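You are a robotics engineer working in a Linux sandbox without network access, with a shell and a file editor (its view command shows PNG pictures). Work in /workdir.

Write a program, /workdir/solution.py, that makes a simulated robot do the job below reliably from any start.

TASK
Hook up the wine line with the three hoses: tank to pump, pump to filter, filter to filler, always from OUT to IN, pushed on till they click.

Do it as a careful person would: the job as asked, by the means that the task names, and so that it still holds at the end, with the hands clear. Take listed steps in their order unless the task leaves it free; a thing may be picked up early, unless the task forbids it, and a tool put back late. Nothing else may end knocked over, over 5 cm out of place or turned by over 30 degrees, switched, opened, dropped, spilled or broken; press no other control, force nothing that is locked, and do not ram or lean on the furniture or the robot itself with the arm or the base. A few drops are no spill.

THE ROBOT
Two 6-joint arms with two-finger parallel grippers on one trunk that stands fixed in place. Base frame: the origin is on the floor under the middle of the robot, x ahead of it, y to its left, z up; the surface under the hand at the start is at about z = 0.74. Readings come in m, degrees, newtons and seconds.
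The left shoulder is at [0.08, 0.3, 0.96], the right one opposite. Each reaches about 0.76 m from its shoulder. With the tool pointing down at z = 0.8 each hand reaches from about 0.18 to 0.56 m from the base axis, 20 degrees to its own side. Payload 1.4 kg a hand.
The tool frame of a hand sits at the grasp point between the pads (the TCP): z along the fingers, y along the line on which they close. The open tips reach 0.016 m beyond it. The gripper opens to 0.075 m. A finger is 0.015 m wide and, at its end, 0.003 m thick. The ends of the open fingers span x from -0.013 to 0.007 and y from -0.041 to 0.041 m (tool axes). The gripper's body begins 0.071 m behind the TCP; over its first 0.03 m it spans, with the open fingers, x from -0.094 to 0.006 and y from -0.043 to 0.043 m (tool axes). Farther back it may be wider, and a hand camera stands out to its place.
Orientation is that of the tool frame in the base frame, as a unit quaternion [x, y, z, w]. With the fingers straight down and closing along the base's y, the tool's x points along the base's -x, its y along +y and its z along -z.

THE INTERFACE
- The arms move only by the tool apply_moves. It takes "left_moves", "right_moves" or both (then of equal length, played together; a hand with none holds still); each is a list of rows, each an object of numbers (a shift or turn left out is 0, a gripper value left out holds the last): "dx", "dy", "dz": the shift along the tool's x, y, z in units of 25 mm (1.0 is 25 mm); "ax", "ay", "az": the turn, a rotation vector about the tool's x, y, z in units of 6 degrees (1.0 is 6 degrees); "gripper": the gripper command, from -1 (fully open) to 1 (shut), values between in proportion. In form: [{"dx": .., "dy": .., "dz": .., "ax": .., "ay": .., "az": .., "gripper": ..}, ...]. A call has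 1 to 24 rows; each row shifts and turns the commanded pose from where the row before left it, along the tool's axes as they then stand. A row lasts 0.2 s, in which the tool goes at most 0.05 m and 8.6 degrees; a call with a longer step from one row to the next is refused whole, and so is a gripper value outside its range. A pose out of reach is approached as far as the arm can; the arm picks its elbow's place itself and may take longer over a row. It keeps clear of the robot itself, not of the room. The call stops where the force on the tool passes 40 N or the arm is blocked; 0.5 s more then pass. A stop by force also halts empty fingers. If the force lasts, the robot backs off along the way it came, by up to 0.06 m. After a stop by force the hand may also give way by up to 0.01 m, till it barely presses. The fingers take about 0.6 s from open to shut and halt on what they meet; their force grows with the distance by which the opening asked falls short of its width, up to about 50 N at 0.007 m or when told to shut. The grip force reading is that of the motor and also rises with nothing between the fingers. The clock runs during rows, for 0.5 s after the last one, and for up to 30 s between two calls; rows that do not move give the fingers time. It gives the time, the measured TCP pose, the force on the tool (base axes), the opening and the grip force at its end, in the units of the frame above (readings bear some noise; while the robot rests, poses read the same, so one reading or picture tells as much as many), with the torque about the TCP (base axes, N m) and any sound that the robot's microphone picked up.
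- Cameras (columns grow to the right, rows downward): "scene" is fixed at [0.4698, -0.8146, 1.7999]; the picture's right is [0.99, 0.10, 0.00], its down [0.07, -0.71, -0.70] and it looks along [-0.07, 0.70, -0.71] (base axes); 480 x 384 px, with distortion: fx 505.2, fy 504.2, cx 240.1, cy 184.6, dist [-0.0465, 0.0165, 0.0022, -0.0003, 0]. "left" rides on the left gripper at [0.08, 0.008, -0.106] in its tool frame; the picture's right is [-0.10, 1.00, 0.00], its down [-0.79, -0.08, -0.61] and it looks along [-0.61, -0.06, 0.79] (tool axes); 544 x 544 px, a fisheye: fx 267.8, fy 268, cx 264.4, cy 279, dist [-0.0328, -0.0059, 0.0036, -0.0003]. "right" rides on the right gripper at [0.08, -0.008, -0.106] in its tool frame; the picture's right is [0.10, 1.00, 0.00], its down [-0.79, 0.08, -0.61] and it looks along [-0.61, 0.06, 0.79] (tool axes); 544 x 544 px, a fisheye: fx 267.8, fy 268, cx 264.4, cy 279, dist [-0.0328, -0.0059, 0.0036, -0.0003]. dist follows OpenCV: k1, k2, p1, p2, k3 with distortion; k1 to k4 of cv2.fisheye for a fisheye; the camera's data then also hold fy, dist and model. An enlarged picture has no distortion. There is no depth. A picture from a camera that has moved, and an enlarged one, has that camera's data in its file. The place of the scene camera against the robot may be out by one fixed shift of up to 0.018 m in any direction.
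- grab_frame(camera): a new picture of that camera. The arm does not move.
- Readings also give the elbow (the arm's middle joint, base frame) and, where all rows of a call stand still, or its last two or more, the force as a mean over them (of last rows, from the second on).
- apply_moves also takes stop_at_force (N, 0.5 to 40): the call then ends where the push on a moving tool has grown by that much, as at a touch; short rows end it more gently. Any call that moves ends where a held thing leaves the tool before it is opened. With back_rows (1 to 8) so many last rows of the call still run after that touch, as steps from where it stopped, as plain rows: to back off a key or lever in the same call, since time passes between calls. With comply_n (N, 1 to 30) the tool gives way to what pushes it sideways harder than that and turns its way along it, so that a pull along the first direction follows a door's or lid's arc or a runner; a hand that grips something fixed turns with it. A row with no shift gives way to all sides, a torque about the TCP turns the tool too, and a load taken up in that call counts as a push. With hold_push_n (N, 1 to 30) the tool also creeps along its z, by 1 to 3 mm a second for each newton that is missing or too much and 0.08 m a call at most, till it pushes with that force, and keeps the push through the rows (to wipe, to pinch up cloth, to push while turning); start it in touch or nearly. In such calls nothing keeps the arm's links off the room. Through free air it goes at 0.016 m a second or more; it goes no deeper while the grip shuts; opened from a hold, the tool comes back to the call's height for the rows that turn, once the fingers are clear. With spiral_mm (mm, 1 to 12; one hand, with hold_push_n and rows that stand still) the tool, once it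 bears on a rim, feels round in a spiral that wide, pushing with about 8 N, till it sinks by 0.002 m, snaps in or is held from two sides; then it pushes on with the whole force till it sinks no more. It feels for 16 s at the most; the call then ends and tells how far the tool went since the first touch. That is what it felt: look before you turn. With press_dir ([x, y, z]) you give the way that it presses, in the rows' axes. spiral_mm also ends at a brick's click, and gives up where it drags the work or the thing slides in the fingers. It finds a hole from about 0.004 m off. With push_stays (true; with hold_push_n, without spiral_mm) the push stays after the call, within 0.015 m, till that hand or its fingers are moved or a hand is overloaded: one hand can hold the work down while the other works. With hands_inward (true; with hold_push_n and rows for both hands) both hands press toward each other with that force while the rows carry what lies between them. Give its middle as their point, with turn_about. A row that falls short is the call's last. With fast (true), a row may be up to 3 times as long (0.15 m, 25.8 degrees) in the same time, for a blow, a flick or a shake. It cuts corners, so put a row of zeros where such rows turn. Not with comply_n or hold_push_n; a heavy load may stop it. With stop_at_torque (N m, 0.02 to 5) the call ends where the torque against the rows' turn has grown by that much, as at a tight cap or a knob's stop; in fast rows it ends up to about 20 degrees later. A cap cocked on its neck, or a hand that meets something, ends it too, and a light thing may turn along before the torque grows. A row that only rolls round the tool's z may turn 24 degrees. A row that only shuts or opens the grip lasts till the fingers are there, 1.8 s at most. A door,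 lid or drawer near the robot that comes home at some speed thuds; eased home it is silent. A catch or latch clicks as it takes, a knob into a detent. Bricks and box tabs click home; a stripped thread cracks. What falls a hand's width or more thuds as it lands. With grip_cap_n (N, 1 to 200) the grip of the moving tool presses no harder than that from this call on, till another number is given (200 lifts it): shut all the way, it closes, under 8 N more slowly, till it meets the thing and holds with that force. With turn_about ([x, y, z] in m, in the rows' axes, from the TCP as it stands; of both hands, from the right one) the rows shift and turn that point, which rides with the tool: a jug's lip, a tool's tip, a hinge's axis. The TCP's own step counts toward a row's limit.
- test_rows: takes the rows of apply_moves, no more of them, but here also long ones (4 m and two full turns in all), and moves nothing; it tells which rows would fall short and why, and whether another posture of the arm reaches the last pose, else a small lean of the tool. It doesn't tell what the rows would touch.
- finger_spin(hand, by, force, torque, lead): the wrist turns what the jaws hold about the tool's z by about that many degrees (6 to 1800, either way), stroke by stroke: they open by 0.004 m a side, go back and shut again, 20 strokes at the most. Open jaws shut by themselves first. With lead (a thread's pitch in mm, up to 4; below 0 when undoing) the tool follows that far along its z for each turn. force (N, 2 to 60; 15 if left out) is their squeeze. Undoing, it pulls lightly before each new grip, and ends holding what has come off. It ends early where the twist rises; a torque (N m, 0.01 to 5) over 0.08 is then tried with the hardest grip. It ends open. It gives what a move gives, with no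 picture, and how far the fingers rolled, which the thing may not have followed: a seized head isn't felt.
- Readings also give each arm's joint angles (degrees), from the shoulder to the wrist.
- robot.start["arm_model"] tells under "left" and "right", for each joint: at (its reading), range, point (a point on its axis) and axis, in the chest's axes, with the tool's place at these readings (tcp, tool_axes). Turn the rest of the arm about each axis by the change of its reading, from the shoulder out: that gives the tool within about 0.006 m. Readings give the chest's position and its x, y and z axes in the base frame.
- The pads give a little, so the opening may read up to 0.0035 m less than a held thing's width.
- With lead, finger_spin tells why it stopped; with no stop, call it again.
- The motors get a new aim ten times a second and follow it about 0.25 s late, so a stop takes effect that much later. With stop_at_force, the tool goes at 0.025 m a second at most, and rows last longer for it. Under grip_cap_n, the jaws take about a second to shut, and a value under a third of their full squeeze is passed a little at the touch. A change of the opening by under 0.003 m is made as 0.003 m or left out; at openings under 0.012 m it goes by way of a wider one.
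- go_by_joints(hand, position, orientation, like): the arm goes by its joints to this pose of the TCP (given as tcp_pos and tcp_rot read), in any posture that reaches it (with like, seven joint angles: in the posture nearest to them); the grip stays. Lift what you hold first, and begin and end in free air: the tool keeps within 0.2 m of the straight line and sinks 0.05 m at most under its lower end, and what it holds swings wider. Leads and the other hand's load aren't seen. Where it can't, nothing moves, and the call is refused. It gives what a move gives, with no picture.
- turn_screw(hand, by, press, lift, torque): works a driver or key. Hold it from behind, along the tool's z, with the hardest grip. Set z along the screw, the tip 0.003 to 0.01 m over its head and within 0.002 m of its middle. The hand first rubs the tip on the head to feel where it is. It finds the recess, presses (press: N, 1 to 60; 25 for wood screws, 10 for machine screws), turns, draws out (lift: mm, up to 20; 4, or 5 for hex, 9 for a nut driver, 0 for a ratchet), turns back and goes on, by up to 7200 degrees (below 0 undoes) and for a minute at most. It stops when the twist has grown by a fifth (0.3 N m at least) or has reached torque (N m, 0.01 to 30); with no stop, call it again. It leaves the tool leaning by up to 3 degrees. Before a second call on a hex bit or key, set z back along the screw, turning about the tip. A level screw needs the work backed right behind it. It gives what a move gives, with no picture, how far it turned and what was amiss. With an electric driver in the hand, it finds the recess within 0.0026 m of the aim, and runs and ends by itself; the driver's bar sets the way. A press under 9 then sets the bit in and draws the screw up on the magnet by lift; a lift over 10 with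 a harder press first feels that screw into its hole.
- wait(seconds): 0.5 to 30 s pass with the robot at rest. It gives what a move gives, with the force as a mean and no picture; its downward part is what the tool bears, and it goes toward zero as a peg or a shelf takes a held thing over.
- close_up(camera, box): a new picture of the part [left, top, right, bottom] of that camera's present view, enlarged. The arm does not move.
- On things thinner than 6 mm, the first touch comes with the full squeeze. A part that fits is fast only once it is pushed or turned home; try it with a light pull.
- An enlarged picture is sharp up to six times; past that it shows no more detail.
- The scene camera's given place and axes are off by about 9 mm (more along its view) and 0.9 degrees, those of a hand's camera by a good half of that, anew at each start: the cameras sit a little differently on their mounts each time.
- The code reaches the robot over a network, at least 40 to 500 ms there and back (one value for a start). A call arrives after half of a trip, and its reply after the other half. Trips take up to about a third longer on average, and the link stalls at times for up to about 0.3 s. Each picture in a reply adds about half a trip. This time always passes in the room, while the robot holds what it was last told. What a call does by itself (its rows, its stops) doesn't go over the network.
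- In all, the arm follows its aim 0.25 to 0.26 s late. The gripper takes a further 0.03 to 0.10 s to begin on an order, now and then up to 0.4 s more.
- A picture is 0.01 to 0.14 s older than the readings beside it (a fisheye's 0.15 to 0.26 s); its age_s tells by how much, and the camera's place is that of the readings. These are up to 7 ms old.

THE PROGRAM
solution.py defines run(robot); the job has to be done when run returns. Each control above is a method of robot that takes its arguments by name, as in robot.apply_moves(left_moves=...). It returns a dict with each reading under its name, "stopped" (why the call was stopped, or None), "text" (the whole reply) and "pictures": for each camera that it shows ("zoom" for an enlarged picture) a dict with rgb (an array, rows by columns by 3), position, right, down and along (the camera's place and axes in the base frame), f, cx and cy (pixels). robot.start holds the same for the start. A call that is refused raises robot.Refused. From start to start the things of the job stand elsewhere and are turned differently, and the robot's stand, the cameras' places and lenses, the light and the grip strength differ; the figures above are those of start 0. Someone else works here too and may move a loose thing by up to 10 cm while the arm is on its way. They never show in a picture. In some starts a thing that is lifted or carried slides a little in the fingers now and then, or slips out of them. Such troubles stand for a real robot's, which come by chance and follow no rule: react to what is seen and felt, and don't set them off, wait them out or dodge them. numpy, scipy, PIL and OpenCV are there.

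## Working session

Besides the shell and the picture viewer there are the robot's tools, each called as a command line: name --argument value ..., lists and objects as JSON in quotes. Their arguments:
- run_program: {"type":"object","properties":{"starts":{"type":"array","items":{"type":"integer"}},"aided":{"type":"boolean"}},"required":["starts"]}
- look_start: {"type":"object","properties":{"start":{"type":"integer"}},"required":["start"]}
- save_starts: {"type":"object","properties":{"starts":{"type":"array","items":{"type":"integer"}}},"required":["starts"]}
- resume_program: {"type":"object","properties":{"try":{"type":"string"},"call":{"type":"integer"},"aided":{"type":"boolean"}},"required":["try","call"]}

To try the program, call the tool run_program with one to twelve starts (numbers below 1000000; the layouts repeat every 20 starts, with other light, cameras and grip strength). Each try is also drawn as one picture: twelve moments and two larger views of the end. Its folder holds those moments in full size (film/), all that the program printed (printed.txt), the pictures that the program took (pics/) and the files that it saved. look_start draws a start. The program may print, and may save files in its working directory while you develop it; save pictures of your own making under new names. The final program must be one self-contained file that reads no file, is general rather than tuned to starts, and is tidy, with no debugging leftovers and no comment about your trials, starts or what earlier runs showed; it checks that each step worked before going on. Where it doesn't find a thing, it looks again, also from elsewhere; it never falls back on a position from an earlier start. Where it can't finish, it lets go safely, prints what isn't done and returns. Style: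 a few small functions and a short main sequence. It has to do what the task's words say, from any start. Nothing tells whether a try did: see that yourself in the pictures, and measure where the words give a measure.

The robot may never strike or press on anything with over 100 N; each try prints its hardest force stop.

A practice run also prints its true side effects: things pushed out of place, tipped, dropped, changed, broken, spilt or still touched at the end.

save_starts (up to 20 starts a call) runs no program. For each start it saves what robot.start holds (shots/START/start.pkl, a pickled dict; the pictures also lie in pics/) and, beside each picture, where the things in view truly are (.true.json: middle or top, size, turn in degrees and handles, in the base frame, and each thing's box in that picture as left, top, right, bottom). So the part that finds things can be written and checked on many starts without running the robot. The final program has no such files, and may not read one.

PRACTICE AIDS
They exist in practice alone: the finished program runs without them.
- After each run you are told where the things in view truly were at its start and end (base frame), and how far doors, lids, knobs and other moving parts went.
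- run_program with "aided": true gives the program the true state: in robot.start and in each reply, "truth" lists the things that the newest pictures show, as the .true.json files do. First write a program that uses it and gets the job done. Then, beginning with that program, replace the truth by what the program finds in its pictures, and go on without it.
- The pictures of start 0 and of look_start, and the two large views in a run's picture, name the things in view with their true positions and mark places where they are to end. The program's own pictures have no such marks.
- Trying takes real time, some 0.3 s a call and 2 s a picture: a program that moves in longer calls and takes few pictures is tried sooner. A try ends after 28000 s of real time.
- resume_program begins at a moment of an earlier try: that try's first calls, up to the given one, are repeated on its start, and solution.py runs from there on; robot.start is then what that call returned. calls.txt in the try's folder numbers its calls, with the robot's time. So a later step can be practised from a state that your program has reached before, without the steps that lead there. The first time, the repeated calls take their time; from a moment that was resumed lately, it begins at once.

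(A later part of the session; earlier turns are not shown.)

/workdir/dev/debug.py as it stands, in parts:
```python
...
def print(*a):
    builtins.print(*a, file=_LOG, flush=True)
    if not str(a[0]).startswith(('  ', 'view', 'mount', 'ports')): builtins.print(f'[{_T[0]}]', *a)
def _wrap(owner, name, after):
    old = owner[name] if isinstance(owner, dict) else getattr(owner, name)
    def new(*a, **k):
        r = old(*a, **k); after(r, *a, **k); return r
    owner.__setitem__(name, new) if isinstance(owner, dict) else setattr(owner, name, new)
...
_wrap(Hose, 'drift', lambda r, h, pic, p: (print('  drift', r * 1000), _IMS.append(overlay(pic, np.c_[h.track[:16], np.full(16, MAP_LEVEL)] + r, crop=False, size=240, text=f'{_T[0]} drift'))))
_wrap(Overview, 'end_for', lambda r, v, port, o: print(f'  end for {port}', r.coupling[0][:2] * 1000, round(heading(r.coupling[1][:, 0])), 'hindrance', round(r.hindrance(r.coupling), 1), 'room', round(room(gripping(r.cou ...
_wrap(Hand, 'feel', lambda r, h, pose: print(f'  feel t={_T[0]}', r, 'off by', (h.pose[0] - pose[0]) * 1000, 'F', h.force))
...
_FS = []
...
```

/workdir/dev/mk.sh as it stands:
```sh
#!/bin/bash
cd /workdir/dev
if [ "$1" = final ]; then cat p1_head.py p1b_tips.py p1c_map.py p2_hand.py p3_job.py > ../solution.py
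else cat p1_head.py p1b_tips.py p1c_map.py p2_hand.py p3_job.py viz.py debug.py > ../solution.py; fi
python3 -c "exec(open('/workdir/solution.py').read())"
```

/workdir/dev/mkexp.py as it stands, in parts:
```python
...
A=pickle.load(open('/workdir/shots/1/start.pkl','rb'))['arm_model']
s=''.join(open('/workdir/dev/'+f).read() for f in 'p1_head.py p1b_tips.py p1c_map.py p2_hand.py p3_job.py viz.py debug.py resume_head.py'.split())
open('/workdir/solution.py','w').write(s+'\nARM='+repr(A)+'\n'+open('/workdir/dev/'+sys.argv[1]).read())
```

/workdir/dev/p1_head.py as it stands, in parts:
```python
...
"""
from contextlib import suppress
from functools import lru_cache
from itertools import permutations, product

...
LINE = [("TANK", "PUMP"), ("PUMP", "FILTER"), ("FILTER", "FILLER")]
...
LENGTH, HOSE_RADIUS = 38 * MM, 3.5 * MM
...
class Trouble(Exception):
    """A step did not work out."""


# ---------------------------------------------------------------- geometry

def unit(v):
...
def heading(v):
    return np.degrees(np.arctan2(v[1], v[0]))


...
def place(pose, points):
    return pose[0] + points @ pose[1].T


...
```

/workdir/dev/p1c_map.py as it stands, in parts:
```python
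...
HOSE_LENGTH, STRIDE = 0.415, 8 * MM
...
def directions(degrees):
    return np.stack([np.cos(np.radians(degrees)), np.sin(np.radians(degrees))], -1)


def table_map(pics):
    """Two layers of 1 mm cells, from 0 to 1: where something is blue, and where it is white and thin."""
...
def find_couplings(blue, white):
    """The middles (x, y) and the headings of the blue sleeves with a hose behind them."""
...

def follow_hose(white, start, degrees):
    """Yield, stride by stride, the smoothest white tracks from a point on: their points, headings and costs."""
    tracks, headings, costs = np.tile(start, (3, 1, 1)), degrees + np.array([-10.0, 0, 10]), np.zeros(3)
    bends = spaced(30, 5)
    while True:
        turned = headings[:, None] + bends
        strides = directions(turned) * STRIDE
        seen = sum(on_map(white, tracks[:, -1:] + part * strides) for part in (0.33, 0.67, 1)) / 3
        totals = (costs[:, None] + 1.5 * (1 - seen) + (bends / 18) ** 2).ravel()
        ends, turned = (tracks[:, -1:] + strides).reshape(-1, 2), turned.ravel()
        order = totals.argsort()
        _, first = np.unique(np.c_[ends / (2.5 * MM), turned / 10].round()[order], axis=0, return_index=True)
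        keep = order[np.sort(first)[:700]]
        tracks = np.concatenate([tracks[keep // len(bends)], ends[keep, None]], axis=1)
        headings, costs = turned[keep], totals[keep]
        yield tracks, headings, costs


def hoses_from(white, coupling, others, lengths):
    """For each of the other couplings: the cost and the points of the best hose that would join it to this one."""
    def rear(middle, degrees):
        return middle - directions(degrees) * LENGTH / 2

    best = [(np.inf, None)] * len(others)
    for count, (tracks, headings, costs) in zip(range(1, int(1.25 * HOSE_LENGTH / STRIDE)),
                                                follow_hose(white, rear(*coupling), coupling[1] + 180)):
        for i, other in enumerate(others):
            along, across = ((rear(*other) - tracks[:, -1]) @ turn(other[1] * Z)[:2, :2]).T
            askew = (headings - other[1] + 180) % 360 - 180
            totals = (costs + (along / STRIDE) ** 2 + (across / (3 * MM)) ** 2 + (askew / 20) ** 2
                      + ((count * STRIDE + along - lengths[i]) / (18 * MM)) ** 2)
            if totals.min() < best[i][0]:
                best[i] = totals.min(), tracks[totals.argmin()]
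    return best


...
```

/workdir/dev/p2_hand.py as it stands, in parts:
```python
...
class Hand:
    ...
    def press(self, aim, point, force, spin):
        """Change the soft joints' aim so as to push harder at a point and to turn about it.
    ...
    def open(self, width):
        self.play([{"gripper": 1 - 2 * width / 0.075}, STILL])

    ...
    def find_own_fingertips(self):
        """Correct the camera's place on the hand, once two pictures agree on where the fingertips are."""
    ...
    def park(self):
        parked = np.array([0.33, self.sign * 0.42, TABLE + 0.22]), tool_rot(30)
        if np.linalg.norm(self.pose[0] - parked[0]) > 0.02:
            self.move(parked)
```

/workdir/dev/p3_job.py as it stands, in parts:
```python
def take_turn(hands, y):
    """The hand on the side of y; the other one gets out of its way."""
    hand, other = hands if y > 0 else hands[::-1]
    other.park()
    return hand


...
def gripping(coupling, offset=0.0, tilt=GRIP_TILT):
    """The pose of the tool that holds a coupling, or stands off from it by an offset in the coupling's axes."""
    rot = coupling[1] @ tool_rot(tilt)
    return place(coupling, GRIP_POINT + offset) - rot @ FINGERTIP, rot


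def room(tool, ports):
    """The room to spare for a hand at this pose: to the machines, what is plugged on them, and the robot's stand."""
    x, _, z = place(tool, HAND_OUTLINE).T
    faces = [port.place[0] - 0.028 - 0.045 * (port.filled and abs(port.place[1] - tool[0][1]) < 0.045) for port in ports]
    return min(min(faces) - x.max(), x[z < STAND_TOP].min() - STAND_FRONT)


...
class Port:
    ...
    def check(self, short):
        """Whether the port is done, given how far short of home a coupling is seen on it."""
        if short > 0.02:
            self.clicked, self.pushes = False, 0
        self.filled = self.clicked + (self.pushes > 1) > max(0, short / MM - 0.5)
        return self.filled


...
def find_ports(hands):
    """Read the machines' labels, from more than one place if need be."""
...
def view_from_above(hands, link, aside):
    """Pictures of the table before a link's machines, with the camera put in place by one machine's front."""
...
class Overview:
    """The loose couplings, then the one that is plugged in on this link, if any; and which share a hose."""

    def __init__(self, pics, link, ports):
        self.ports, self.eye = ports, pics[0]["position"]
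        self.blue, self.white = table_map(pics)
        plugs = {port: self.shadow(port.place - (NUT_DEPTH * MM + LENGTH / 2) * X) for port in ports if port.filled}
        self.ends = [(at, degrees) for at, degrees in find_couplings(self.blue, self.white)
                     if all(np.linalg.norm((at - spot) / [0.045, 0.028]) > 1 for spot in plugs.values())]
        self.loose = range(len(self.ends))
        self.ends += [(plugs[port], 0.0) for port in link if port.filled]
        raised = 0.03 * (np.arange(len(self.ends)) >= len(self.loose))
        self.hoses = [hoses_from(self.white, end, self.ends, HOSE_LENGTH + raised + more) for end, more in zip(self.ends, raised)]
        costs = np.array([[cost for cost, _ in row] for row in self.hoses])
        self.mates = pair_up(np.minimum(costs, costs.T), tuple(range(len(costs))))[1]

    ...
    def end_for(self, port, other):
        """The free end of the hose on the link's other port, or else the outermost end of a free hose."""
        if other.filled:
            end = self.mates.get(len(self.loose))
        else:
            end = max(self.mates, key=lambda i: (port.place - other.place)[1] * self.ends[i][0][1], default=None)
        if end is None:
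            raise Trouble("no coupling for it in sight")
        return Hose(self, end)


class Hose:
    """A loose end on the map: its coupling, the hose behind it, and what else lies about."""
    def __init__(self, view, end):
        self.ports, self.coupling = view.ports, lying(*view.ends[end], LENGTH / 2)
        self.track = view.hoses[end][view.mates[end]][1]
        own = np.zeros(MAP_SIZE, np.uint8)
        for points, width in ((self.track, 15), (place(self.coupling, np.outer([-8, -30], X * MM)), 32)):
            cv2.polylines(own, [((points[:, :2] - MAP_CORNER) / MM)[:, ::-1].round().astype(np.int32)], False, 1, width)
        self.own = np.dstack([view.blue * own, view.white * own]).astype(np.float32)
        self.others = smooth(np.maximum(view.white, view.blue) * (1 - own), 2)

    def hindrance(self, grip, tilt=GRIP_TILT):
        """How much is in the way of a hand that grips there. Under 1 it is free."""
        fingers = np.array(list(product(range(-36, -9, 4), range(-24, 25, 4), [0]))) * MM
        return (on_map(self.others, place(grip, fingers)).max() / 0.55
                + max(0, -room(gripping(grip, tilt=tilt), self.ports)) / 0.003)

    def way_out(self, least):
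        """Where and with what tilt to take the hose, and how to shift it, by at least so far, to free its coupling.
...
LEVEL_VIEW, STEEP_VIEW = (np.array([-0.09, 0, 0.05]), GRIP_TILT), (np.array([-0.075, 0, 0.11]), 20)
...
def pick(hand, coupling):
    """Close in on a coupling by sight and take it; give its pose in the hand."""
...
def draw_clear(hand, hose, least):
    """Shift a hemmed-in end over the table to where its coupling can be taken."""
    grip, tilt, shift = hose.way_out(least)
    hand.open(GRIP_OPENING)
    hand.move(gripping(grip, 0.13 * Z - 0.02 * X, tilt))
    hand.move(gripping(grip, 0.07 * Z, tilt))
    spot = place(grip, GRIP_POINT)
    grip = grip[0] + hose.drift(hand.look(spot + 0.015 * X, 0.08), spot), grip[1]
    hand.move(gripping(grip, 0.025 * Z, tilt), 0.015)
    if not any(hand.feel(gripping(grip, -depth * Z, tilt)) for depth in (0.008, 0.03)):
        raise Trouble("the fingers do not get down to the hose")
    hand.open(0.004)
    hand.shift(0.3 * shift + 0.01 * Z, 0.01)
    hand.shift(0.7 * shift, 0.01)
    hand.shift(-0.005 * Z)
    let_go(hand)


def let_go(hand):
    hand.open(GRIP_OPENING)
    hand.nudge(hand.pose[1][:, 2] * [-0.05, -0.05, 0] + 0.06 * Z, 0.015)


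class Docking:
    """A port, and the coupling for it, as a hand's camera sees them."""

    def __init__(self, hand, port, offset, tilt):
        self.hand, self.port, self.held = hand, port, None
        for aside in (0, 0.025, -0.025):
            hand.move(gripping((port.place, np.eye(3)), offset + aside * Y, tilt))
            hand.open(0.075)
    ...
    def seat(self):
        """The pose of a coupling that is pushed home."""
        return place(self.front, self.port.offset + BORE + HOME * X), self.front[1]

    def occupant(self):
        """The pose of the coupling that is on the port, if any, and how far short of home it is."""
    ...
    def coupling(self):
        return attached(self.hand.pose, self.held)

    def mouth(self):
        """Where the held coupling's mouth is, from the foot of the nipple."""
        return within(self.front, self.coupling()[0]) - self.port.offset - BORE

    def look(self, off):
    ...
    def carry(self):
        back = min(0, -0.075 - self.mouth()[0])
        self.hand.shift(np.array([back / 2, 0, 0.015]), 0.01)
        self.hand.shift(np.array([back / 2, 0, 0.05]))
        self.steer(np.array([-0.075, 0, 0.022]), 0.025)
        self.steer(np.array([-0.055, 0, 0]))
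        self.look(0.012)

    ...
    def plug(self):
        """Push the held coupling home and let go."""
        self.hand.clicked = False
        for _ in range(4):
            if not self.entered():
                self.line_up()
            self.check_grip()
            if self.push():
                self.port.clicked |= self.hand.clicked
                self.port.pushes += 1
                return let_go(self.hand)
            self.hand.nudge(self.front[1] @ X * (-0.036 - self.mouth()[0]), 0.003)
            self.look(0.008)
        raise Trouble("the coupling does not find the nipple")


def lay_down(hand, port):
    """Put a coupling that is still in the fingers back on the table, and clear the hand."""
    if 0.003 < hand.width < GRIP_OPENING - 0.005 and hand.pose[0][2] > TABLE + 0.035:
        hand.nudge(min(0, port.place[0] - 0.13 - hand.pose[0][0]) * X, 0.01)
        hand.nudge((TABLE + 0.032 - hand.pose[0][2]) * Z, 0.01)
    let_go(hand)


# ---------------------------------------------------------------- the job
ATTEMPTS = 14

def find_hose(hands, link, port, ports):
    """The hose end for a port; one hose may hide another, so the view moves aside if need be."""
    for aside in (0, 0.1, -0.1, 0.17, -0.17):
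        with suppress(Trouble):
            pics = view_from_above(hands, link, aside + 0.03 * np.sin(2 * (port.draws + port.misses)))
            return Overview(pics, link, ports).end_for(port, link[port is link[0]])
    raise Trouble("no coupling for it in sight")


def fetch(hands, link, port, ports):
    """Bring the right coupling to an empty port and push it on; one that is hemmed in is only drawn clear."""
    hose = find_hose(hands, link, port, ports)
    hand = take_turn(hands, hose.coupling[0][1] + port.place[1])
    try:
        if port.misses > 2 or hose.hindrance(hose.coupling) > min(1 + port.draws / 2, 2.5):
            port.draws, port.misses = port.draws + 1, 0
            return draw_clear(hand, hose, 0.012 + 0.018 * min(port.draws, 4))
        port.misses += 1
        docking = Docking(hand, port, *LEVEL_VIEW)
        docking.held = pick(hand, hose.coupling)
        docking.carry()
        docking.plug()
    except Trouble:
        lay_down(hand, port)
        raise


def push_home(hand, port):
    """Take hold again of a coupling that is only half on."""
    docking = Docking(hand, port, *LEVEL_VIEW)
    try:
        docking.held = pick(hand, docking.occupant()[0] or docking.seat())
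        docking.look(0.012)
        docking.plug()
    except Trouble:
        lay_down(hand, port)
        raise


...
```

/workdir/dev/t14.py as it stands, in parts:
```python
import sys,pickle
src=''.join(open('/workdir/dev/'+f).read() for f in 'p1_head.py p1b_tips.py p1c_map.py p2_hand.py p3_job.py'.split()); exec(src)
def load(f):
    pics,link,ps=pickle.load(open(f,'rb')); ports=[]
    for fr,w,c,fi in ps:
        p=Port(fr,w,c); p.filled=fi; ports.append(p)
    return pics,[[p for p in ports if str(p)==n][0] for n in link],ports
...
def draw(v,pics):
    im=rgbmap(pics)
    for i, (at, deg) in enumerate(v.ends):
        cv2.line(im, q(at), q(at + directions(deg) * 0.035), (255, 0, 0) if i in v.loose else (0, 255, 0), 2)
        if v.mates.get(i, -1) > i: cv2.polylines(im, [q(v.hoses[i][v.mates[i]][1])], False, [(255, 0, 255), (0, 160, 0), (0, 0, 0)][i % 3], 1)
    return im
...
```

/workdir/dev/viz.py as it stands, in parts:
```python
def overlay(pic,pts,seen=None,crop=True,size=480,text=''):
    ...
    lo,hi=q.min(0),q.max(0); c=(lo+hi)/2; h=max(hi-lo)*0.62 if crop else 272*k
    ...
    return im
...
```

View /workdir/runs/027_start14/maps.png

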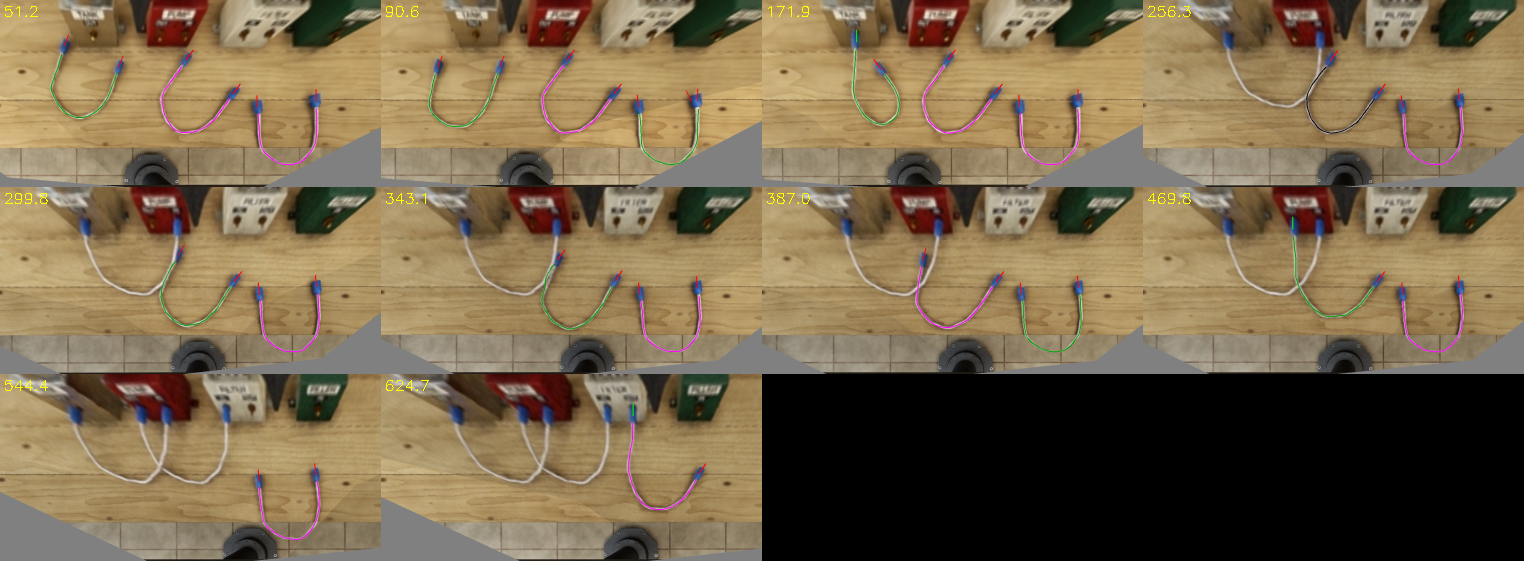

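```bash
cd /workdir/dev; cp p3_job.py old_p3_v4.py; cp p1c_map.py old_p1c_v4.py; python3 - <<'E'
import re
p='p1c_map.py'; s=open(p).read()
s=s.replace('''def hoses_from(white, coupling, others, lengths):
    """For each of the other couplings: the cost and the points of the best hose that would join it to this one."""
    def rear(middle, degrees):
        return middle - directions(degrees) * LENGTH / 2

    best = [(np.inf, None)] * len(others)
    for count, (tracks, headings, costs) in zip(range(1, int(1.25 * HOSE_LENGTH / STRIDE)),
                                                follow_hose(white, rear(*coupling), coupling[1] + 180)):
''','''def right_way_round(white, middle, degrees):
    """Another hose may pass over a coupling; its rear is the end that a long track leaves from."""
    cost, reversed_cost = (next(islice(follow_hose(white, middle, way), 40, None))[2].min() for way in (degrees, degrees + 180))
    return middle, degrees + 180 * (reversed_cost + 10 < cost)


def hoses_from(white, coupling, others, lengths):
    """For each of the other couplings: the cost and the points of the best hose that would join it to this one."""
    best = [(np.inf, None)] * len(others)
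    for count, (tracks, headings, costs) in zip(range(1, int(1.25 * HOSE_LENGTH / STRIDE)), follow_hose(white, *coupling)):
''')
s=s.replace('''def follow_hose(white, start, degrees):
    """Yield, stride by stride, the smoothest white tracks from a point on: their points, headings and costs."""
    tracks, headings, costs = np.tile(start, (3, 1, 1)), degrees + np.array([-10.0, 0, 10]), np.zeros(3)
''','''def rear(middle, degrees):
    return middle - directions(degrees) * LENGTH / 2


def follow_hose(white, middle, degrees):
    """Yield, stride by stride, the smoothest white tracks behind a coupling: their points, headings and costs."""
    tracks, headings, costs = np.tile(rear(middle, degrees), (3, 1, 1)), degrees + np.array([170.0, 180, 190]), np.zeros(3)
''')
open(p,'w').write(s)
p='p1_head.py'; s=open(p).read()
s=s.replace('from itertools import permutations, product','from itertools import islice, permutations, product'); open(p,'w').write(s)
p='p3_job.py'; s=open(p).read()
s=s.replace('''        self.ends = [(at, degrees) for at, degrees in find_couplings(self.blue, self.white)''','''        self.ends = [right_way_round(self.white, at, degrees) for at, degrees in find_couplings(self.blue, self.white)''')
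s=s.replace('''        self.track = view.hoses[end][view.mates[end]][1]
''','''        (cost, track), (back_cost, back) = view.hoses[end][view.mates[end]], view.hoses[view.mates[end]][end]
        self.track = track if cost < back_cost + 5 else back[::-1]
''')
open(p,'w').write(s)
E
cat > t17.py <<'E'
exec(open('/workdir/dev/t14.py').read().split("if __name__")[0]); import time,glob
from multiprocessing import Pool
def one(f):
    pics,link,ports=load(f); out=[]
    blue,white=table_map(pics)
    plugs=[p.place for p in ports if p.filled]
    t=time.time(); v=Overview(pics,link,ports); t=time.time()-t
    found=find_couplings(blue,white)
    for at,deg in v.ends[:len(v.loose)]:
        d0=[d for a,d in found if np.allclose(a,at)][0]
        c=[next(islice(follow_hose(white,at,w),40,None))[2].min() for w in (d0,d0+180)]
        if deg!=d0 or c[1]<c[0]+15 or abs((deg+180)%360-180)>90: out.append((round(at[0]*1000),round(at[1]*1000),int(d0),int(deg),round(c[0]),round(c[1])))
    # finished links
    D={str(p):p for p in ports}; res=[]
    for a,b in LINE:
        l=(D[a+' OUT'],D[b+' IN'])
        if l[0].filled and l[1].filled and abs((l[0].place[1]+l[1].place[1])/2-v.eye[1])<0.3:
            w=Overview(pics,l,ports); n=len(w.loose)
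            res.append((a,round(min(w.hoses[n][n+1][0],w.hoses[n+1][n][0])),len(w.hoses[n][n+1][1])*8,w.mates.get(n)==n+1,w.mates.get(n) in w.loose and w.mates.get(n+1) in w.loose))
    return f.split('runs/')[1],round(t,1),len(v.ends),len(v.mates),out,res
if __name__=='__main__':
    fs=sorted(glob.glob('/workdir/runs/02[67]*/view*.pkl'))
    with Pool(6) as p:
        for r in p.imap(one,fs): print(*r,flush=True)
E
nproc; OMP_NUM_THREADS=1 timeout 560 python3 t17.py > /tmp/t17.txt; wc -l /tmp/t17.txt; sed 's/np.True_/T/g; s/True/T/g; s/False/F/g; s/.pkl//' /tmp/t17.txt | awk '$3!=$4 || $5!="[]" || $6!="[]"' | cut -c1-150
```

```text
2
80 /tmp/t17.txt
026_start10/view3 14.1 4 4 [] [('TANK', 9, 480, T, F)]
026_start10/view4 13.4 4 4 [] [('TANK', 11, 456, T, F)]
026_start10/view5 14.6 4 4 [] [('TANK', 13, 456, T, F)]
026_start10/view6 12.4 4 4 [] [('TANK', 13, 456, T, F)]
026_start10/view7 6.7 2 2 [] [('PUMP', 14, 488, T, F)]
026_start10/view8 7.5 2 2 [] [('PUMP', 13, 480, T, F)]
026_start10/view9 5.7 2 2 [] [('PUMP', 16, 488, T, F)]
026_start12/view2 20.4 7 6 [] []
026_start12/view3 15.1 4 4 [] [('TANK', 7, 480, T, F)]
026_start12/view4 14.0 4 4 [] [('TANK', 7, 480, T, F)]
026_start12/view5 14.0 4 4 [] [('TANK', 8, 480, T, F)]
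026_start12/view6 15.7 4 4 [] [('TANK', 8, 488, T, F)]
026_start12/view7 9.1 2 2 [] [('PUMP', 15, 488, T, F)]
026_start12/view8 7.1 2 2 [] [('PUMP', 15, 488, T, F)]
026_start14/view0 24.8 7 6 [] []
026_start14/view1 26.7 7 6 [(382, -200, 4, 4, 20, 22)] []
026_start14/view10 16.7 4 4 [] [('TANK', 11, 488, T, F)]
026_start14/view11 15.7 4 4 [] [('TANK', 16, 488, T, F)]
026_start14/view12 16.6 4 4 [(384, -204, 8, 8, 14, 21)] [('TANK', 13, 488, T, F)]
026_start14/view13 15.4 4 4 [] [('TANK', 10, 488, T, F)]
026_start14/view14 18.7 4 4 [] [('TANK', 13, 488, T, F)]
026_start14/view15 18.0 4 4 [] [('TANK', 11, 488, T, F)]
026_start14/view16 18.1 4 4 [] [('TANK', 12, 488, T, F)]
026_start14/view3 18.5 4 4 [] [('TANK', 9, 488, T, F)]
026_start14/view4 19.0 4 4 [(384, -204, 8, 8, 15, 21)] [('TANK', 9, 488, T, F)]
026_start14/view5 16.9 4 4 [] [('TANK', 12, 488, T, F)]
026_start14/view6 17.4 4 4 [(384, -204, 8, 8, 15, 21)] [('TANK', 10, 488, T, F)]
026_start14/view7 16.1 4 4 [] [('TANK', 11, 488, T, F)]
026_start14/view8 15.1 4 4 [] [('TANK', 15, 488, T, F)]
026_start14/view9 16.5 4 4 [] [('TANK', 11, 488, T, F)]
026_start2/view6 16.2 4 4 [] [('TANK', 14, 488, T, F)]
026_start2/view7 17.6 4 4 [] [('TANK', 15, 488, F, F)]
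026_start2/view8 10.3 2 2 [] [('PUMP', 20, 488, T, F)]
026_start2/view9 8.9 2 2 [] [('PUMP', 20, 488, T, F)]
026_start6/view1 27.0 7 6 [] []
026_start6/view10 6.7 2 2 [] [('PUMP', 8, 488, T, F)]
026_start6/view11 7.5 2 2 [] [('PUMP', 9, 488, T, F)]
026_start6/view2 17.3 4 4 [(408, -28, -40, -40, 5, 19)] [('TANK', 8, 488, T, F)]
026_start6/view3 13.3 4 4 [] [('TANK', 8, 488, T, F)]
026_start6/view4 13.4 4 4 [] [('TANK', 8, 488, T, F)]
026_start6/view5 5.2 1 0 [] [('PUMP', 9, 488, T, F)]
026_start6/view6 5.3 1 0 [] [('PUMP', 7, 488, T, F)]
026_start6/view7 8.1 2 2 [] [('PUMP', 9, 488, T, F)]
026_start6/view8 10.1 2 2 [] [('PUMP', 8, 488, T, F)]
026_start6/view9 8.9 2 2 [(416, -72, 44, 44, 6, 12)] [('PUMP', 8, 488, T, F)]
026_start8/view2 20.3 6 6 [(380, -136, -8, -8, 6, 21)] []
026_start8/view3 17.4 4 4 [] [('TANK', 6, 488, T, F)]
026_start8/view4 18.7 4 4 [] [('TANK', 7, 488, T, F)]
026_start8/view5 16.1 4 4 [] [('TANK', 7, 488, T, F)]
026_start8/view6 12.3 2 2 [(358, -228, 36, 36, 5, 19)] [('PUMP', 11, 496, T, F)]
026_start8/view7 10.8 2 2 [] [('PUMP', 11, 488, T, F)]
027_start1/view0 35.5 6 6 [(322, 102, 28, 28, 16, 18)] []
027_start1/view2 23.9 4 4 [(396, -38, 28, 28, 6, 20), (318, 114, 28, 28, 6, 14)] [('TANK', 12, 488, T, F)]
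027_start1/view3 23.2 4 4 [(358, -174, -8, -8, 20, 34), (396, -38, 28, 28, 5, 20)] [('TANK', 11, 488, T, F)]
027_start1/view4 25.6 4 4 [] [('TANK', 13, 480, T, F)]
027_start1/view5 21.8 4 4 [] [('TANK', 11, 480, T, F)]
027_start1/view6 12.6 2 2 [] [('PUMP', 8, 488, T, F)]
027_start1/view7 9.8 2 2 [] [('PUMP', 8, 480, T, F)]
027_start11/view2 27.0 7 6 [] []
```

```bash
cd /workdir/dev; sed -i "s#fs=sorted(glob.glob('/workdir/runs/02\[67\]\*/view\*.pkl'))#fs=sum([sorted(glob.glob('/workdir/runs/'+a+'.pkl')) for a in sys.argv[1:]],[])#; s/Pool(6)/Pool(2)/" t17.py; OMP_NUM_THREADS=1 timeout 560 python3 t17.py '027_start19/view*' '027_start17/view*' '027_start11/view*' | sed 's/np.True_/T/g; s/True/T/g; s/False/F/g; s/.pkl//' | cut -c1-150
cat > t18.py <<'E'
exec(open('/workdir/dev/t14.py').read().split("if __name__")[0])
pics,link,ports=load('/workdir/runs/026_start2/view7.pkl'); D={str(p):p for p in ports}
v=Overview(pics,(D['TANK OUT'],D['PUMP IN']),ports); print(v.ends,v.mates); print(np.array([[c for c,_ in r] for r in v.hoses]).round())
a=draw(v,pics)[::-1,::-1,::-1][100:600,200:1000]
pics,link,ports=load('/workdir/runs/027_start19/view7.pkl'); v=Overview(pics,link,ports); h=v.end_for(*link); print(v.ends,h.hindrance(h.coupling),h.way_out(0.048))
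cv2.imwrite('/workdir/view/m.png',np.hstack([a,draw(v,pics)[::-1,::-1,::-1][100:600,400:1000]]))
E
python3 t18.py
```

```text
027_start19/view0 10.2 6 6 [] []
027_start19/view1 10.7 6 6 [] []
027_start19/view2 6.1 4 4 [] [('TANK', 10, 488, T, F)]
027_start19/view3 7.1 4 4 [] [('TANK', 13, 488, F, F)]
027_start19/view4 7.8 4 4 [] [('TANK', 10, 488, F, F)]
027_start19/view5 7.2 4 4 [] [('TANK', 13, 480, F, F)]
027_start19/view6 4.4 2 2 [] [('PUMP', 13, 496, T, F)]
027_start19/view7 4.5 2 2 [(402, -88, 152, 332, 20, 6)] [('PUMP', 11, 496, T, F)]
027_start17/view0 13.2 7 6 [] []
027_start17/view1 13.2 7 6 [] []
027_start17/view2 7.8 4 4 [] [('TANK', 29, 496, T, F)]
027_start17/view3 7.2 4 4 [] [('TANK', 28, 496, F, F)]
027_start17/view4 4.5 2 2 [] [('PUMP', 21, 496, T, F)]
027_start17/view5 3.3 2 2 [] [('PUMP', 20, 496, T, F)]
027_start11/view0 11.5 6 6 [] []
027_start11/view1 10.7 6 6 [] []
027_start11/view2 12.1 7 6 [] []
027_start11/view3 10.2 6 6 [] []
027_start11/view4 10.0 6 6 [] []
027_start11/view5 10.5 6 6 [] []
027_start11/view6 8.3 4 4 [] [('TANK', 8, 488, T, F)]
027_start11/view7 7.5 4 4 [] [('TANK', 7, 488, T, F)]
027_start11/view8 3.9 2 2 [] [('PUMP', 10, 496, T, F)]
027_start11/view9 3.0 2 2 [] [('PUMP', 7, 488, T, F)]
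[(array([ 0.398, -0.232]), np.int64(-32)), (array([0.424, 0.054]), np.int64(-28)), (array([ 0.49 , -0.088]), np.int64(-32)), (array([0.57938778, 0.4591451 ]), 0.0), (array([0.57304298, 0.19326263]), 0.0)] {0: 2, 2: 0, 1: 4, 4: 1}
[[3.3300e+02 2.4600e+02 7.0000e+00 2.1932e+04 3.8100e+03]
 [5.5340e+03 3.3700e+02 7.2300e+02 1.6700e+02 1.1000e+01]
 [6.0000e+00 4.9900e+02 3.3500e+02 2.1519e+04 3.7030e+03]
 [7.6590e+03 1.6700e+02 1.5900e+03 4.2900e+02 1.5000e+01]
 [5.6540e+03 1.2000e+01 5.4300e+02 1.6000e+01 4.1600e+02]]
[(array([ 0.338, -0.282]), np.int64(-32)), (array([ 0.402, -0.088]), np.int64(332))] 0.9379222 ((array([ 0.418776  , -0.09691996,  0.7489    ]), array([[ 0.88294759,  0.46947156,  0.        ],
       [-0.46947156,  0.88294759,  0.        ],
       [ 0.        ,  0.        ,  1.        ]])), 45, array([0.03, 0.04, 0.  ]))
```

View /workdir/view/m.png

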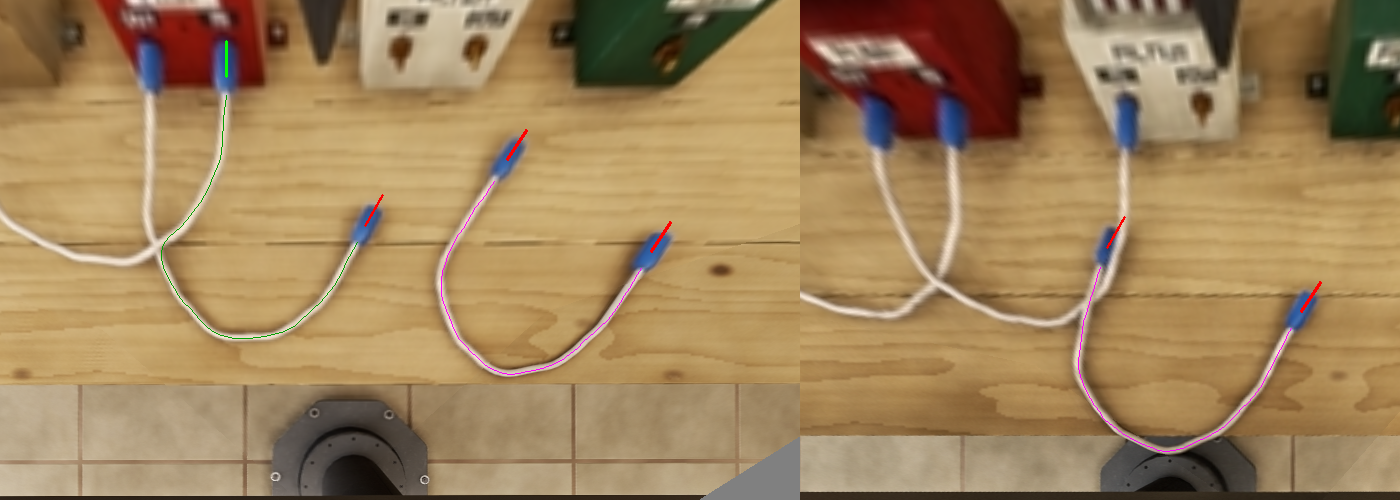

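```bash
cd /workdir/dev; python3 - <<'E'
p='p3_job.py'; s=open(p).read()
def rep(a,b):
    global s
    assert s.count(a)==1,a
    s=s.replace(a,b)
rep('''"""The loose couplings, then the one that is plugged in on this link, if any; and which share a hose."""''',
    '''"""The loose couplings, then those that are plugged in on this link; and which of them share a hose."""''')
rep("raised = 0.03 *","raised = 0.035 *")
rep('''        if other.filled:
            end = self.mates.get(len(self.loose))
        else:
            end = max(self.mates, key=lambda i: (port.place - other.place)[1] * self.ends[i][0][1], default=None)
        if end is None:
            raise Trouble("no coupling for it in sight")
        return Hose(self, end)
''','''        if other.filled:
            return self.mates.get(len(self.loose))
        return max(self.mates, key=lambda i: (port.place - other.place)[1] * self.ends[i][0][1], default=None)

    def joined(self):
        """Whether one hose runs from the link's one port to the other."""
        return self.mates.get(len(self.loose)) == len(self.loose) + 1
''')
rep('''        raise Trouble("the coupling does not find the nipple")

''','''        raise Trouble("the coupling does not find the nipple")

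    def unplug(self):
        """Pull ever harder, till the held coupling comes off, and lay it down."""
        hand, aim = self.hand, self.hand.angles
        for _ in range(15):
            if aim is not None and self.mouth()[0] > -0.03:
                aim = hand.press(aim, self.coupling()[0], -3.5 * X + hand.force * [0, 0.6, 0.6], np.zeros(3))
        lay_down(hand, self.port)

''')
i=s.index('def find_hose('); j=s.index('def fetch(')
s=s[:i]+'''def overviews(hands, link, ports):
    """One hose may hide another, so each overview of a link is taken from another place."""
    for aside in (0, 0.1, -0.1, 0.17, -0.17):
        with suppress(Trouble):
            aside += 0.03 * np.sin(2 * sum(port.draws + port.misses for port in link))
            yield Overview(view_from_above(hands, link, aside), link, ports)


def find_hose(hands, link, port, ports):
    for view in overviews(hands, link, ports):
        end = view.end_for(port, link[port is link[0]])
        if end is not None:
            return Hose(view, end)
    raise Trouble("no coupling for it in sight")


'''+s[j:]
rep('''    try:
        if port.misses > 2 or''','''    with clearing_up(hand, port):
        if port.misses > 2 or''')
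rep('''            return draw_clear(hand, hose, 0.012 + 0.018 * min(port.draws, 4))
        port.misses += 1
        docking = Docking(hand, port, *LEVEL_VIEW)
        docking.held = pick(hand, hose.coupling)
        docking.carry()
        docking.plug()
    except Trouble:
        lay_down(hand, port)
        raise
''','''            draw_clear(hand, hose, 0.012 + 0.018 * min(port.draws, 4))
        else:
            port.misses += 1
            docking = Docking(hand, port, *LEVEL_VIEW)
            docking.held = pick(hand, hose.coupling)
            docking.carry()
            docking.plug()
''')
i=s.index('def push_home(')
s=s[:i]+'''def take_again(hands, port, action):
    """Take hold of the coupling that is on a port, to push it home or to pull it off."""
    hand = take_turn(hands, port.place[1])
    docking = Docking(hand, port, *LEVEL_VIEW)
    with clearing_up(hand, port):
        docking.held = pick(hand, docking.occupant()[0] or docking.seat())
        docking.look(0.012)
        action(docking)


def hook_up(hands, link, port, ports):
    """Work at a port till its coupling has clicked and is seen to sit home; tell whether it did from the first."""
    for attempt in range(ATTEMPTS + 1):
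        try:
            coupling, short = Docking(take_turn(hands, port.place[1]), port, *STEEP_VIEW).occupant()
            if port.check(short):
                return attempt == 0
            if attempt == ATTEMPTS:
                break
            if coupling:
                take_again(hands, port, Docking.plug)
            else:
                fetch(hands, link, port, ports)
        except MISHAPS as trouble:
            print(f"{port}: {trouble}")
    raise Trouble(f"{port} could not be hooked up")


def connect(hands, link, ports):
    """Join an OUT to an IN by one and the same hose; tell whether they were joined from the first."""
    outlet, inlet = link
    if all([hook_up(hands, link, port, ports) for port in link]):
        return True
    for _ in range(4):
        if any(view.joined() for view in islice(overviews(hands, link, ports), 3)):
            return False
        print(f"{inlet}: this is not the hose from {outlet}")
        with suppress(*MISHAPS):
            take_again(hands, inlet, Docking.unplug)
        hook_up(hands, link, inlet, ports)
    raise Trouble(f"{outlet} and {inlet} are not joined by one hose")


def run(robot):
    hands, ports = (Hand(robot, "left"), Hand(robot, "right")), {}
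    try:
        for hand in hands:
            hand.find_own_fingertips()
        ports = find_ports(hands)
        links = [(ports[source, "OUT"], ports[sink, "IN"]) for source, sink in LINE]
        if not any(all([connect(hands, link, ports.values()) for link in links]) for _ in range(4)):
            raise Trouble("couplings keep coming loose")
        print("The line is hooked up.")
    except MISHAPS as trouble:
        print(f"Not done: {trouble}. Open ports:", [str(port) for port in ports.values() if not port.filled] if ports else "all")
    for hand in hands:
        with suppress(Trouble):
            hand.park()
'''
rep('''    let_go(hand)


# ---------------------------------------------------------------- the job
''','''    let_go(hand)


@contextmanager
def clearing_up(hand, port):
    """Where a step goes wrong, nothing stays in the fingers."""
    try:
        yield
    except MISHAPS:
        lay_down(hand, port)
        raise


# ---------------------------------------------------------------- the job
''')
open(p,'w').write(s)
p='p1_head.py'; s=open(p).read()
rep('from contextlib import suppress','from contextlib import contextmanager, suppress')
rep('''    """A step did not work out."""
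''','''    """A step did not work out."""


MISHAPS = Trouble, IndexError, ValueError, cv2.error  # a misleading picture may also derail a fit
''')
open(p,'w').write(s)
p='debug.py'; s=open(p).read()
rep('''_wrap(Overview, 'end_for', lambda r, v, port, o: print(f'  end for {port}', r.coupling[0][:2] * 1000, round(heading(r.coupling[1][:, 0])), 'hindrance', round(r.hindrance(r.coupling), 1), 'room', round(room(gripping(r.coupling), v.ports) * 1000)))''',
'''_wrap(globals(), 'find_hose', lambda r, hs, link, port, ports: print(f'  end for {port}', r.coupling[0][:2] * 1000, round(heading(r.coupling[1][:, 0])), 'hindrance', round(r.hindrance(r.coupling), 1), 'room', round(room(gripping(r.coupling), ports) * 1000)))
_wrap(Overview, 'joined', lambda r, v: print('  joined', r, round(min(v.hoses[-1][-2][0], v.hoses[-2][-1][0]))))
_wrap(Docking, 'unplug', lambda r, d: (print(f'  pull {d.port}', str(_FS).replace(' ', '')), _FS.clear()))''')
open(p,'w').write(s)
E
./mk.sh; cat mkexp.py resume_head.py; cat exp12.py; grep -n "^ *[0-9]*" ../runs/027_start19/calls.txt | awk 'NR%25==0' | cut -c1-120
```

```text
import pickle,sys
A=pickle.load(open('/workdir/shots/1/start.pkl','rb'))['arm_model']
s=''.join(open('/workdir/dev/'+f).read() for f in 'p1_head.py p1b_tips.py p1c_map.py p2_hand.py p3_job.py viz.py debug.py resume_head.py'.split())
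open('/workdir/solution.py','w').write(s+'\nARM='+repr(A)+'\n'+open('/workdir/dev/'+sys.argv[1]).read())

def restore(robot, side, mount, front, word, centre, seen, rot, held):
    start = dict(robot.start); start['pictures'] = robot.grab_frame(camera=side)['pictures']
    start['arm_model'] = ARM
    class R: pass
    r = R(); r.start = start; r.apply_moves = robot.apply_moves; r.close_up = robot.close_up
    h = Hand(r, side); h.mount = np.array(mount) * MM, h.mount[1]; h.dbg = robot.start
    d = Docking.__new__(Docking); d.hand, d.port = h, Port(front, word, np.array(centre) * MM)
    d.front = np.array(seen) * MM, turn(rot); d.held = FINGERTIP + np.array(held) * MM @ tool_rot(45), tool_rot(45).T
    d.look(0.012); return h, d
def run(robot):
    start = dict(robot.start); start['pictures'] = robot.grab_frame(camera='left')['pictures']; start['arm_model'] = ARM
    class R: pass
    r = R(); r.start = start; r.apply_moves = robot.apply_moves; r.close_up = robot.close_up; r.Refused = robot.Refused
    h = Hand(r, 'left'); h.mount = np.array([80.3, 4.5, -107.9]) * MM, h.mount[1]; h.dbg = robot.start
    port = Port(('TANK', ('OUT',)), 'OUT', np.array([0.515, 0.273, 0.79]))
    def truth():
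        t = robot.grab_frame(camera='left').get('truth')
        return [x for x in t if 'coupling' in str(x.get('name')) and abs(x['centre'][1] - 0.27) < 0.02][0]['centre'][0] if t else None

    t = robot.grab_frame(camera='left').get('truth')
    d = Docking.__new__(Docking); d.hand, d.port = h, port
    d.front = np.array([507.5, 273.5, 773.6]) * MM, turn([-1.0, 2.8, 2.8]); d.held = FINGERTIP + np.array([23.3, 0, 6.5]) * MM @ tool_rot(45), tool_rot(45).T
    d.look(0.012); d.look(0.006)
    def ramp(sign, n, fz=1.5, still=3, after=99):
        aim = h.angles; h.clicked = False
        for i in range(n):
            at, rot = d.coupling()
            (tcp, _), joints = h.arm_at(h.angles)
            levers = np.array([[*np.cross(axis, tcp + at - h.pose[0] - pivot), *axis] for axis, pivot in joints])
            force = sign * 3.5 * X + (h.force - fz * Z * min(1, (i + 1) / 7)) * [0, 0.6, 0.6]
            new = aim + np.degrees(levers[:, :3] @ force / STIFFNESS) + np.linalg.pinv(levers.T, 0.01) @ [0, 0, 0, *(0.4 * degrees_of(d.front[1] @ rot.T))]
            rep = h.play(rows_between(h.arm_at(aim)[0], h.arm_at(new)[0], 0.006) + [STILL] * still)
            a, m = h.arm_at(new)[0], h.arm_at(h.angles)[0]
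            try: tr = truth()
            except Exception as e: tr = repr(e)
            print('  R', i, 'F', h.force, 'mouth', d.mouth() * 1000, 'off', (a[0] - m[0]) * 1000, degrees_of(a[1] @ m[1].T), tr, h.clicked, (rep['stopped'] or '')[:60])
            aim = h.angles if rep['stopped'] else new
            if rep['stopped'] or np.linalg.norm(h.force) > 37 or tr <= 0.4805 and sign < 0: break
        for _ in range(4):
            if sign * h.force[0] < -7: aim = h.press(aim, d.coupling()[0], 0.6 * h.force, np.zeros(3))
        d.look(0.006); print('  unloaded', h.force, truth())
    ramp(1, 20, fz=9)
    for fz in (4, 14):
        print('pull'); ramp(-1, 22, fz=0)
        print('push', fz); ramp(1, 22, fz=fz)
    let_go(h)
    print('depth', Docking(h, port, *STEEP_VIEW).occupant()[1], truth())
25:25 58.8 s apply_moves
50:50 105.5 s apply_moves
75:75 146.2 s apply_moves
100:100 191.4 s close_up
125:125 237.1 s close_up
150:150 284.6 s close_up
175:175 336.9 s apply_moves
200:200 373.8 s close_up
225:225 423.1 s close_up
250:250 476.1 s apply_moves
275:275 523.3 s close_up
300:300 566.9 s close_up
325:325 615.0 s apply_moves
350:350 660.0 s apply_moves
```

```bash
cd /workdir/dev; cat > exp13.py <<'E'

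_end_for, _DONE = Overview.end_for, []
def _wrong(v, port, other):
    if str(port) in ('PUMP IN', 'FILTER IN') and str(port) not in _DONE:
        return max((i for i in v.loose if v.mates.get(i) in v.loose), key=lambda i: v.ends[i][0][1], default=None)
    return _end_for(v, port, other)
Overview.end_for = _wrong
_wrap(Docking, 'plug', lambda r, d: _DONE.append(str(d.port)))
E
./mk.sh; cat exp13.py >> ../solution.py
```

```text
(no output)
```

run_program --starts '[19,4,18,7]'

```text
start 19: the program ran to its end; ended at 1763 s after 931 calls; force stops 1, the hardest at 40 N; side effects: none; picture: runs/028_start19/film.png
truly, at the start (base frame, m): wine hose middle [0.264, 0.166, 0.745]; hose coupling middle [0.367, 0.261, 0.749], turned -85.0 degrees; hose coupling middle [0.382, 0.091, 0.749], turned -85.0 degrees; wine hose middle [0.312, -0.1, 0.746]; hose coupling middle [0.435, -0.021, 0.749], turned -91.0 degrees; hose coupling middle [0.41, -0.188, 0.751], turned -89.0 degrees; wine hose middle [0.297, -0.258, 0.748]; hose coupling middle [0.429, -0.234, 0.749], turned -121.0 degrees; hose coupling middle [0.358, -0.39, 0.749], turned -122.0 degrees
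truly, at the end (base frame, m): wine hose middle [0.385, 0.151, 0.764]; hose coupling middle [0.485, 0.27, 0.79], turned -90.0 degrees; hose coupling middle [0.485, 0.032, 0.79], turned -90.0 degrees; wine hose middle [0.387, -0.04, 0.783]; hose coupling middle [0.484, 0.098, 0.79], turned -88.0 degrees; hose coupling middle [0.485, -0.122, 0.79], turned -89.0 degrees; wine hose middle [0.38, -0.26, 0.77]; hose coupling middle [0.485, -0.188, 0.79], turned -89.0 degrees; hose coupling middle [0.485, -0.36, 0.79], turned -90.0 degrees
[315.2] PUMP IN: this is not the hose from TANK OUT
[817.6] FILTER IN: the right hand was stopped: stopped in row 5 (right hand): the held thing left the tool; the commanded pose is now the measured one
[974.2] FILTER IN: this is not the hose from PUMP OUT
[1252.4] FILTER OUT: the coupling is not where it was
[1328.3] FILTER OUT: the coupling is not where it was
[1759.1] The line is hooked up.
[1763.2] real 2179

start 4: the program ran to its end; ended at 1178 s after 719 calls; force stops 0; side effects: none; picture: runs/028_start4/film.png
truly, at the start (base frame, m): wine hose middle [0.347, 0.216, 0.745]; hose coupling middle [0.448, 0.313, 0.749], turned -83.0 degrees; hose coupling middle [0.468, 0.145, 0.749], turned -83.0 degrees; wine hose middle [0.394, 0.012, 0.745]; hose coupling middle [0.497, 0.107, 0.749], turned -84.0 degrees; hose coupling middle [0.514, -0.063, 0.749], turned -84.0 degrees; wine hose middle [0.37, -0.307, 0.745]; hose coupling middle [0.483, -0.224, 0.749], turned -91.0 degrees; hose coupling middle [0.48, -0.394, 0.749], turned -91.0 degrees
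truly, at the end (base frame, m): wine hose middle [0.435, 0.152, 0.765]; hose coupling middle [0.535, 0.27, 0.79], turned -90.0 degrees; hose coupling middle [0.535, 0.032, 0.79], turned -91.0 degrees; wine hose middle [0.432, -0.011, 0.766]; hose coupling middle [0.535, 0.098, 0.79], turned -90.0 degrees; hose coupling middle [0.535, -0.122, 0.79], turned -90.0 degrees; wine hose middle [0.427, -0.274, 0.766]; hose coupling middle [0.535, -0.188, 0.79], turned -89.0 degrees; hose coupling middle [0.535, -0.36, 0.79], turned -90.0 degrees
[316.0] PUMP IN: this is not the hose from TANK OUT
[802.4] FILTER IN: this is not the hose from PUMP OUT
[1174.4] The line is hooked up.
[1177.7] real 1526

start 18: the program ran to its end; ended at 1147 s after 748 calls; force stops 0; side effects: none; picture: runs/028_start18/film.png
truly, at the start (base frame, m): wine hose middle [0.348, 0.253, 0.745]; hose coupling middle [0.464, 0.331, 0.749], turned -93.0 degrees; hose coupling middle [0.454, 0.161, 0.749], turned -93.0 degrees; wine hose middle [0.324, -0.077, 0.745]; hose coupling middle [0.408, 0.035, 0.749], turned -74.0 degrees; hose coupling middle [0.454, -0.129, 0.749], turned -74.0 degrees; wine hose middle [0.295, -0.267, 0.745]; hose coupling middle [0.397, -0.172, 0.749], turned -84.0 degrees; hose coupling middle [0.414, -0.341, 0.749], turned -84.0 degrees
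truly, at the end (base frame, m): wine hose middle [0.384, 0.202, 0.769]; hose coupling middle [0.485, 0.32, 0.79], turned -90.0 degrees; hose coupling middle [0.485, 0.082, 0.79], turned -90.0 degrees; wine hose middle [0.383, 0.041, 0.761]; hose coupling middle [0.485, 0.148, 0.79], turned -90.0 degrees; hose coupling middle [0.484, -0.072, 0.789], turned -91.0 degrees; wine hose middle [0.377, -0.223, 0.766]; hose coupling middle [0.485, -0.138, 0.79], turned -89.0 degrees; hose coupling middle [0.485, -0.31, 0.79], turned -90.0 degrees
[261.6] PUMP IN: this is not the hose from TANK OUT
[429.3] PUMP OUT: the coupling is not where it was
[464.4] PUMP OUT: the fingers do not get round the coupling
[714.7] FILTER IN: this is not the hose from PUMP OUT
[1144.2] The line is hooked up.
[1147.2] real 1543

start 7: the program ran to its end; ended at 1101 s after 720 calls; force stops 0; side effects: none; picture: runs/028_start7/film.png
truly, at the start (base frame, m): wine hose middle [0.238, 0.355, 0.744]; hose coupling middle [0.362, 0.419, 0.749], turned -100.0 degrees; hose coupling middle [0.333, 0.252, 0.749], turned -100.0 degrees; wine hose middle [0.283, 0.086, 0.745]; hose coupling middle [0.395, 0.17, 0.749], turned -90.0 degrees; hose coupling middle [0.394, 0.0, 0.749], turned -90.0 degrees; wine hose middle [0.278, -0.133, 0.745]; hose coupling middle [0.415, -0.103, 0.749], turned -115.0 degrees; hose coupling middle [0.344, -0.257, 0.749], turned -115.0 degrees
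truly, at the end (base frame, m): wine hose middle [0.385, 0.302, 0.765]; hose coupling middle [0.485, 0.42, 0.79], turned -90.0 degrees; hose coupling middle [0.485, 0.182, 0.79], turned -90.0 degrees; wine hose middle [0.382, 0.143, 0.764]; hose coupling middle [0.485, 0.248, 0.79], turned -90.0 degrees; hose coupling middle [0.484, 0.029, 0.79], turned -94.0 degrees; wine hose middle [0.377, -0.123, 0.766]; hose coupling middle [0.485, -0.038, 0.79], turned -90.0 degrees; hose coupling middle [0.485, -0.21, 0.79], turned -90.0 degrees
[274.8] PUMP IN: this is not the hose from TANK OUT
[659.6] FILTER IN: this is not the hose from PUMP OUT
[1097.8] The line is hooked up.
[1100.9] real 1495
```

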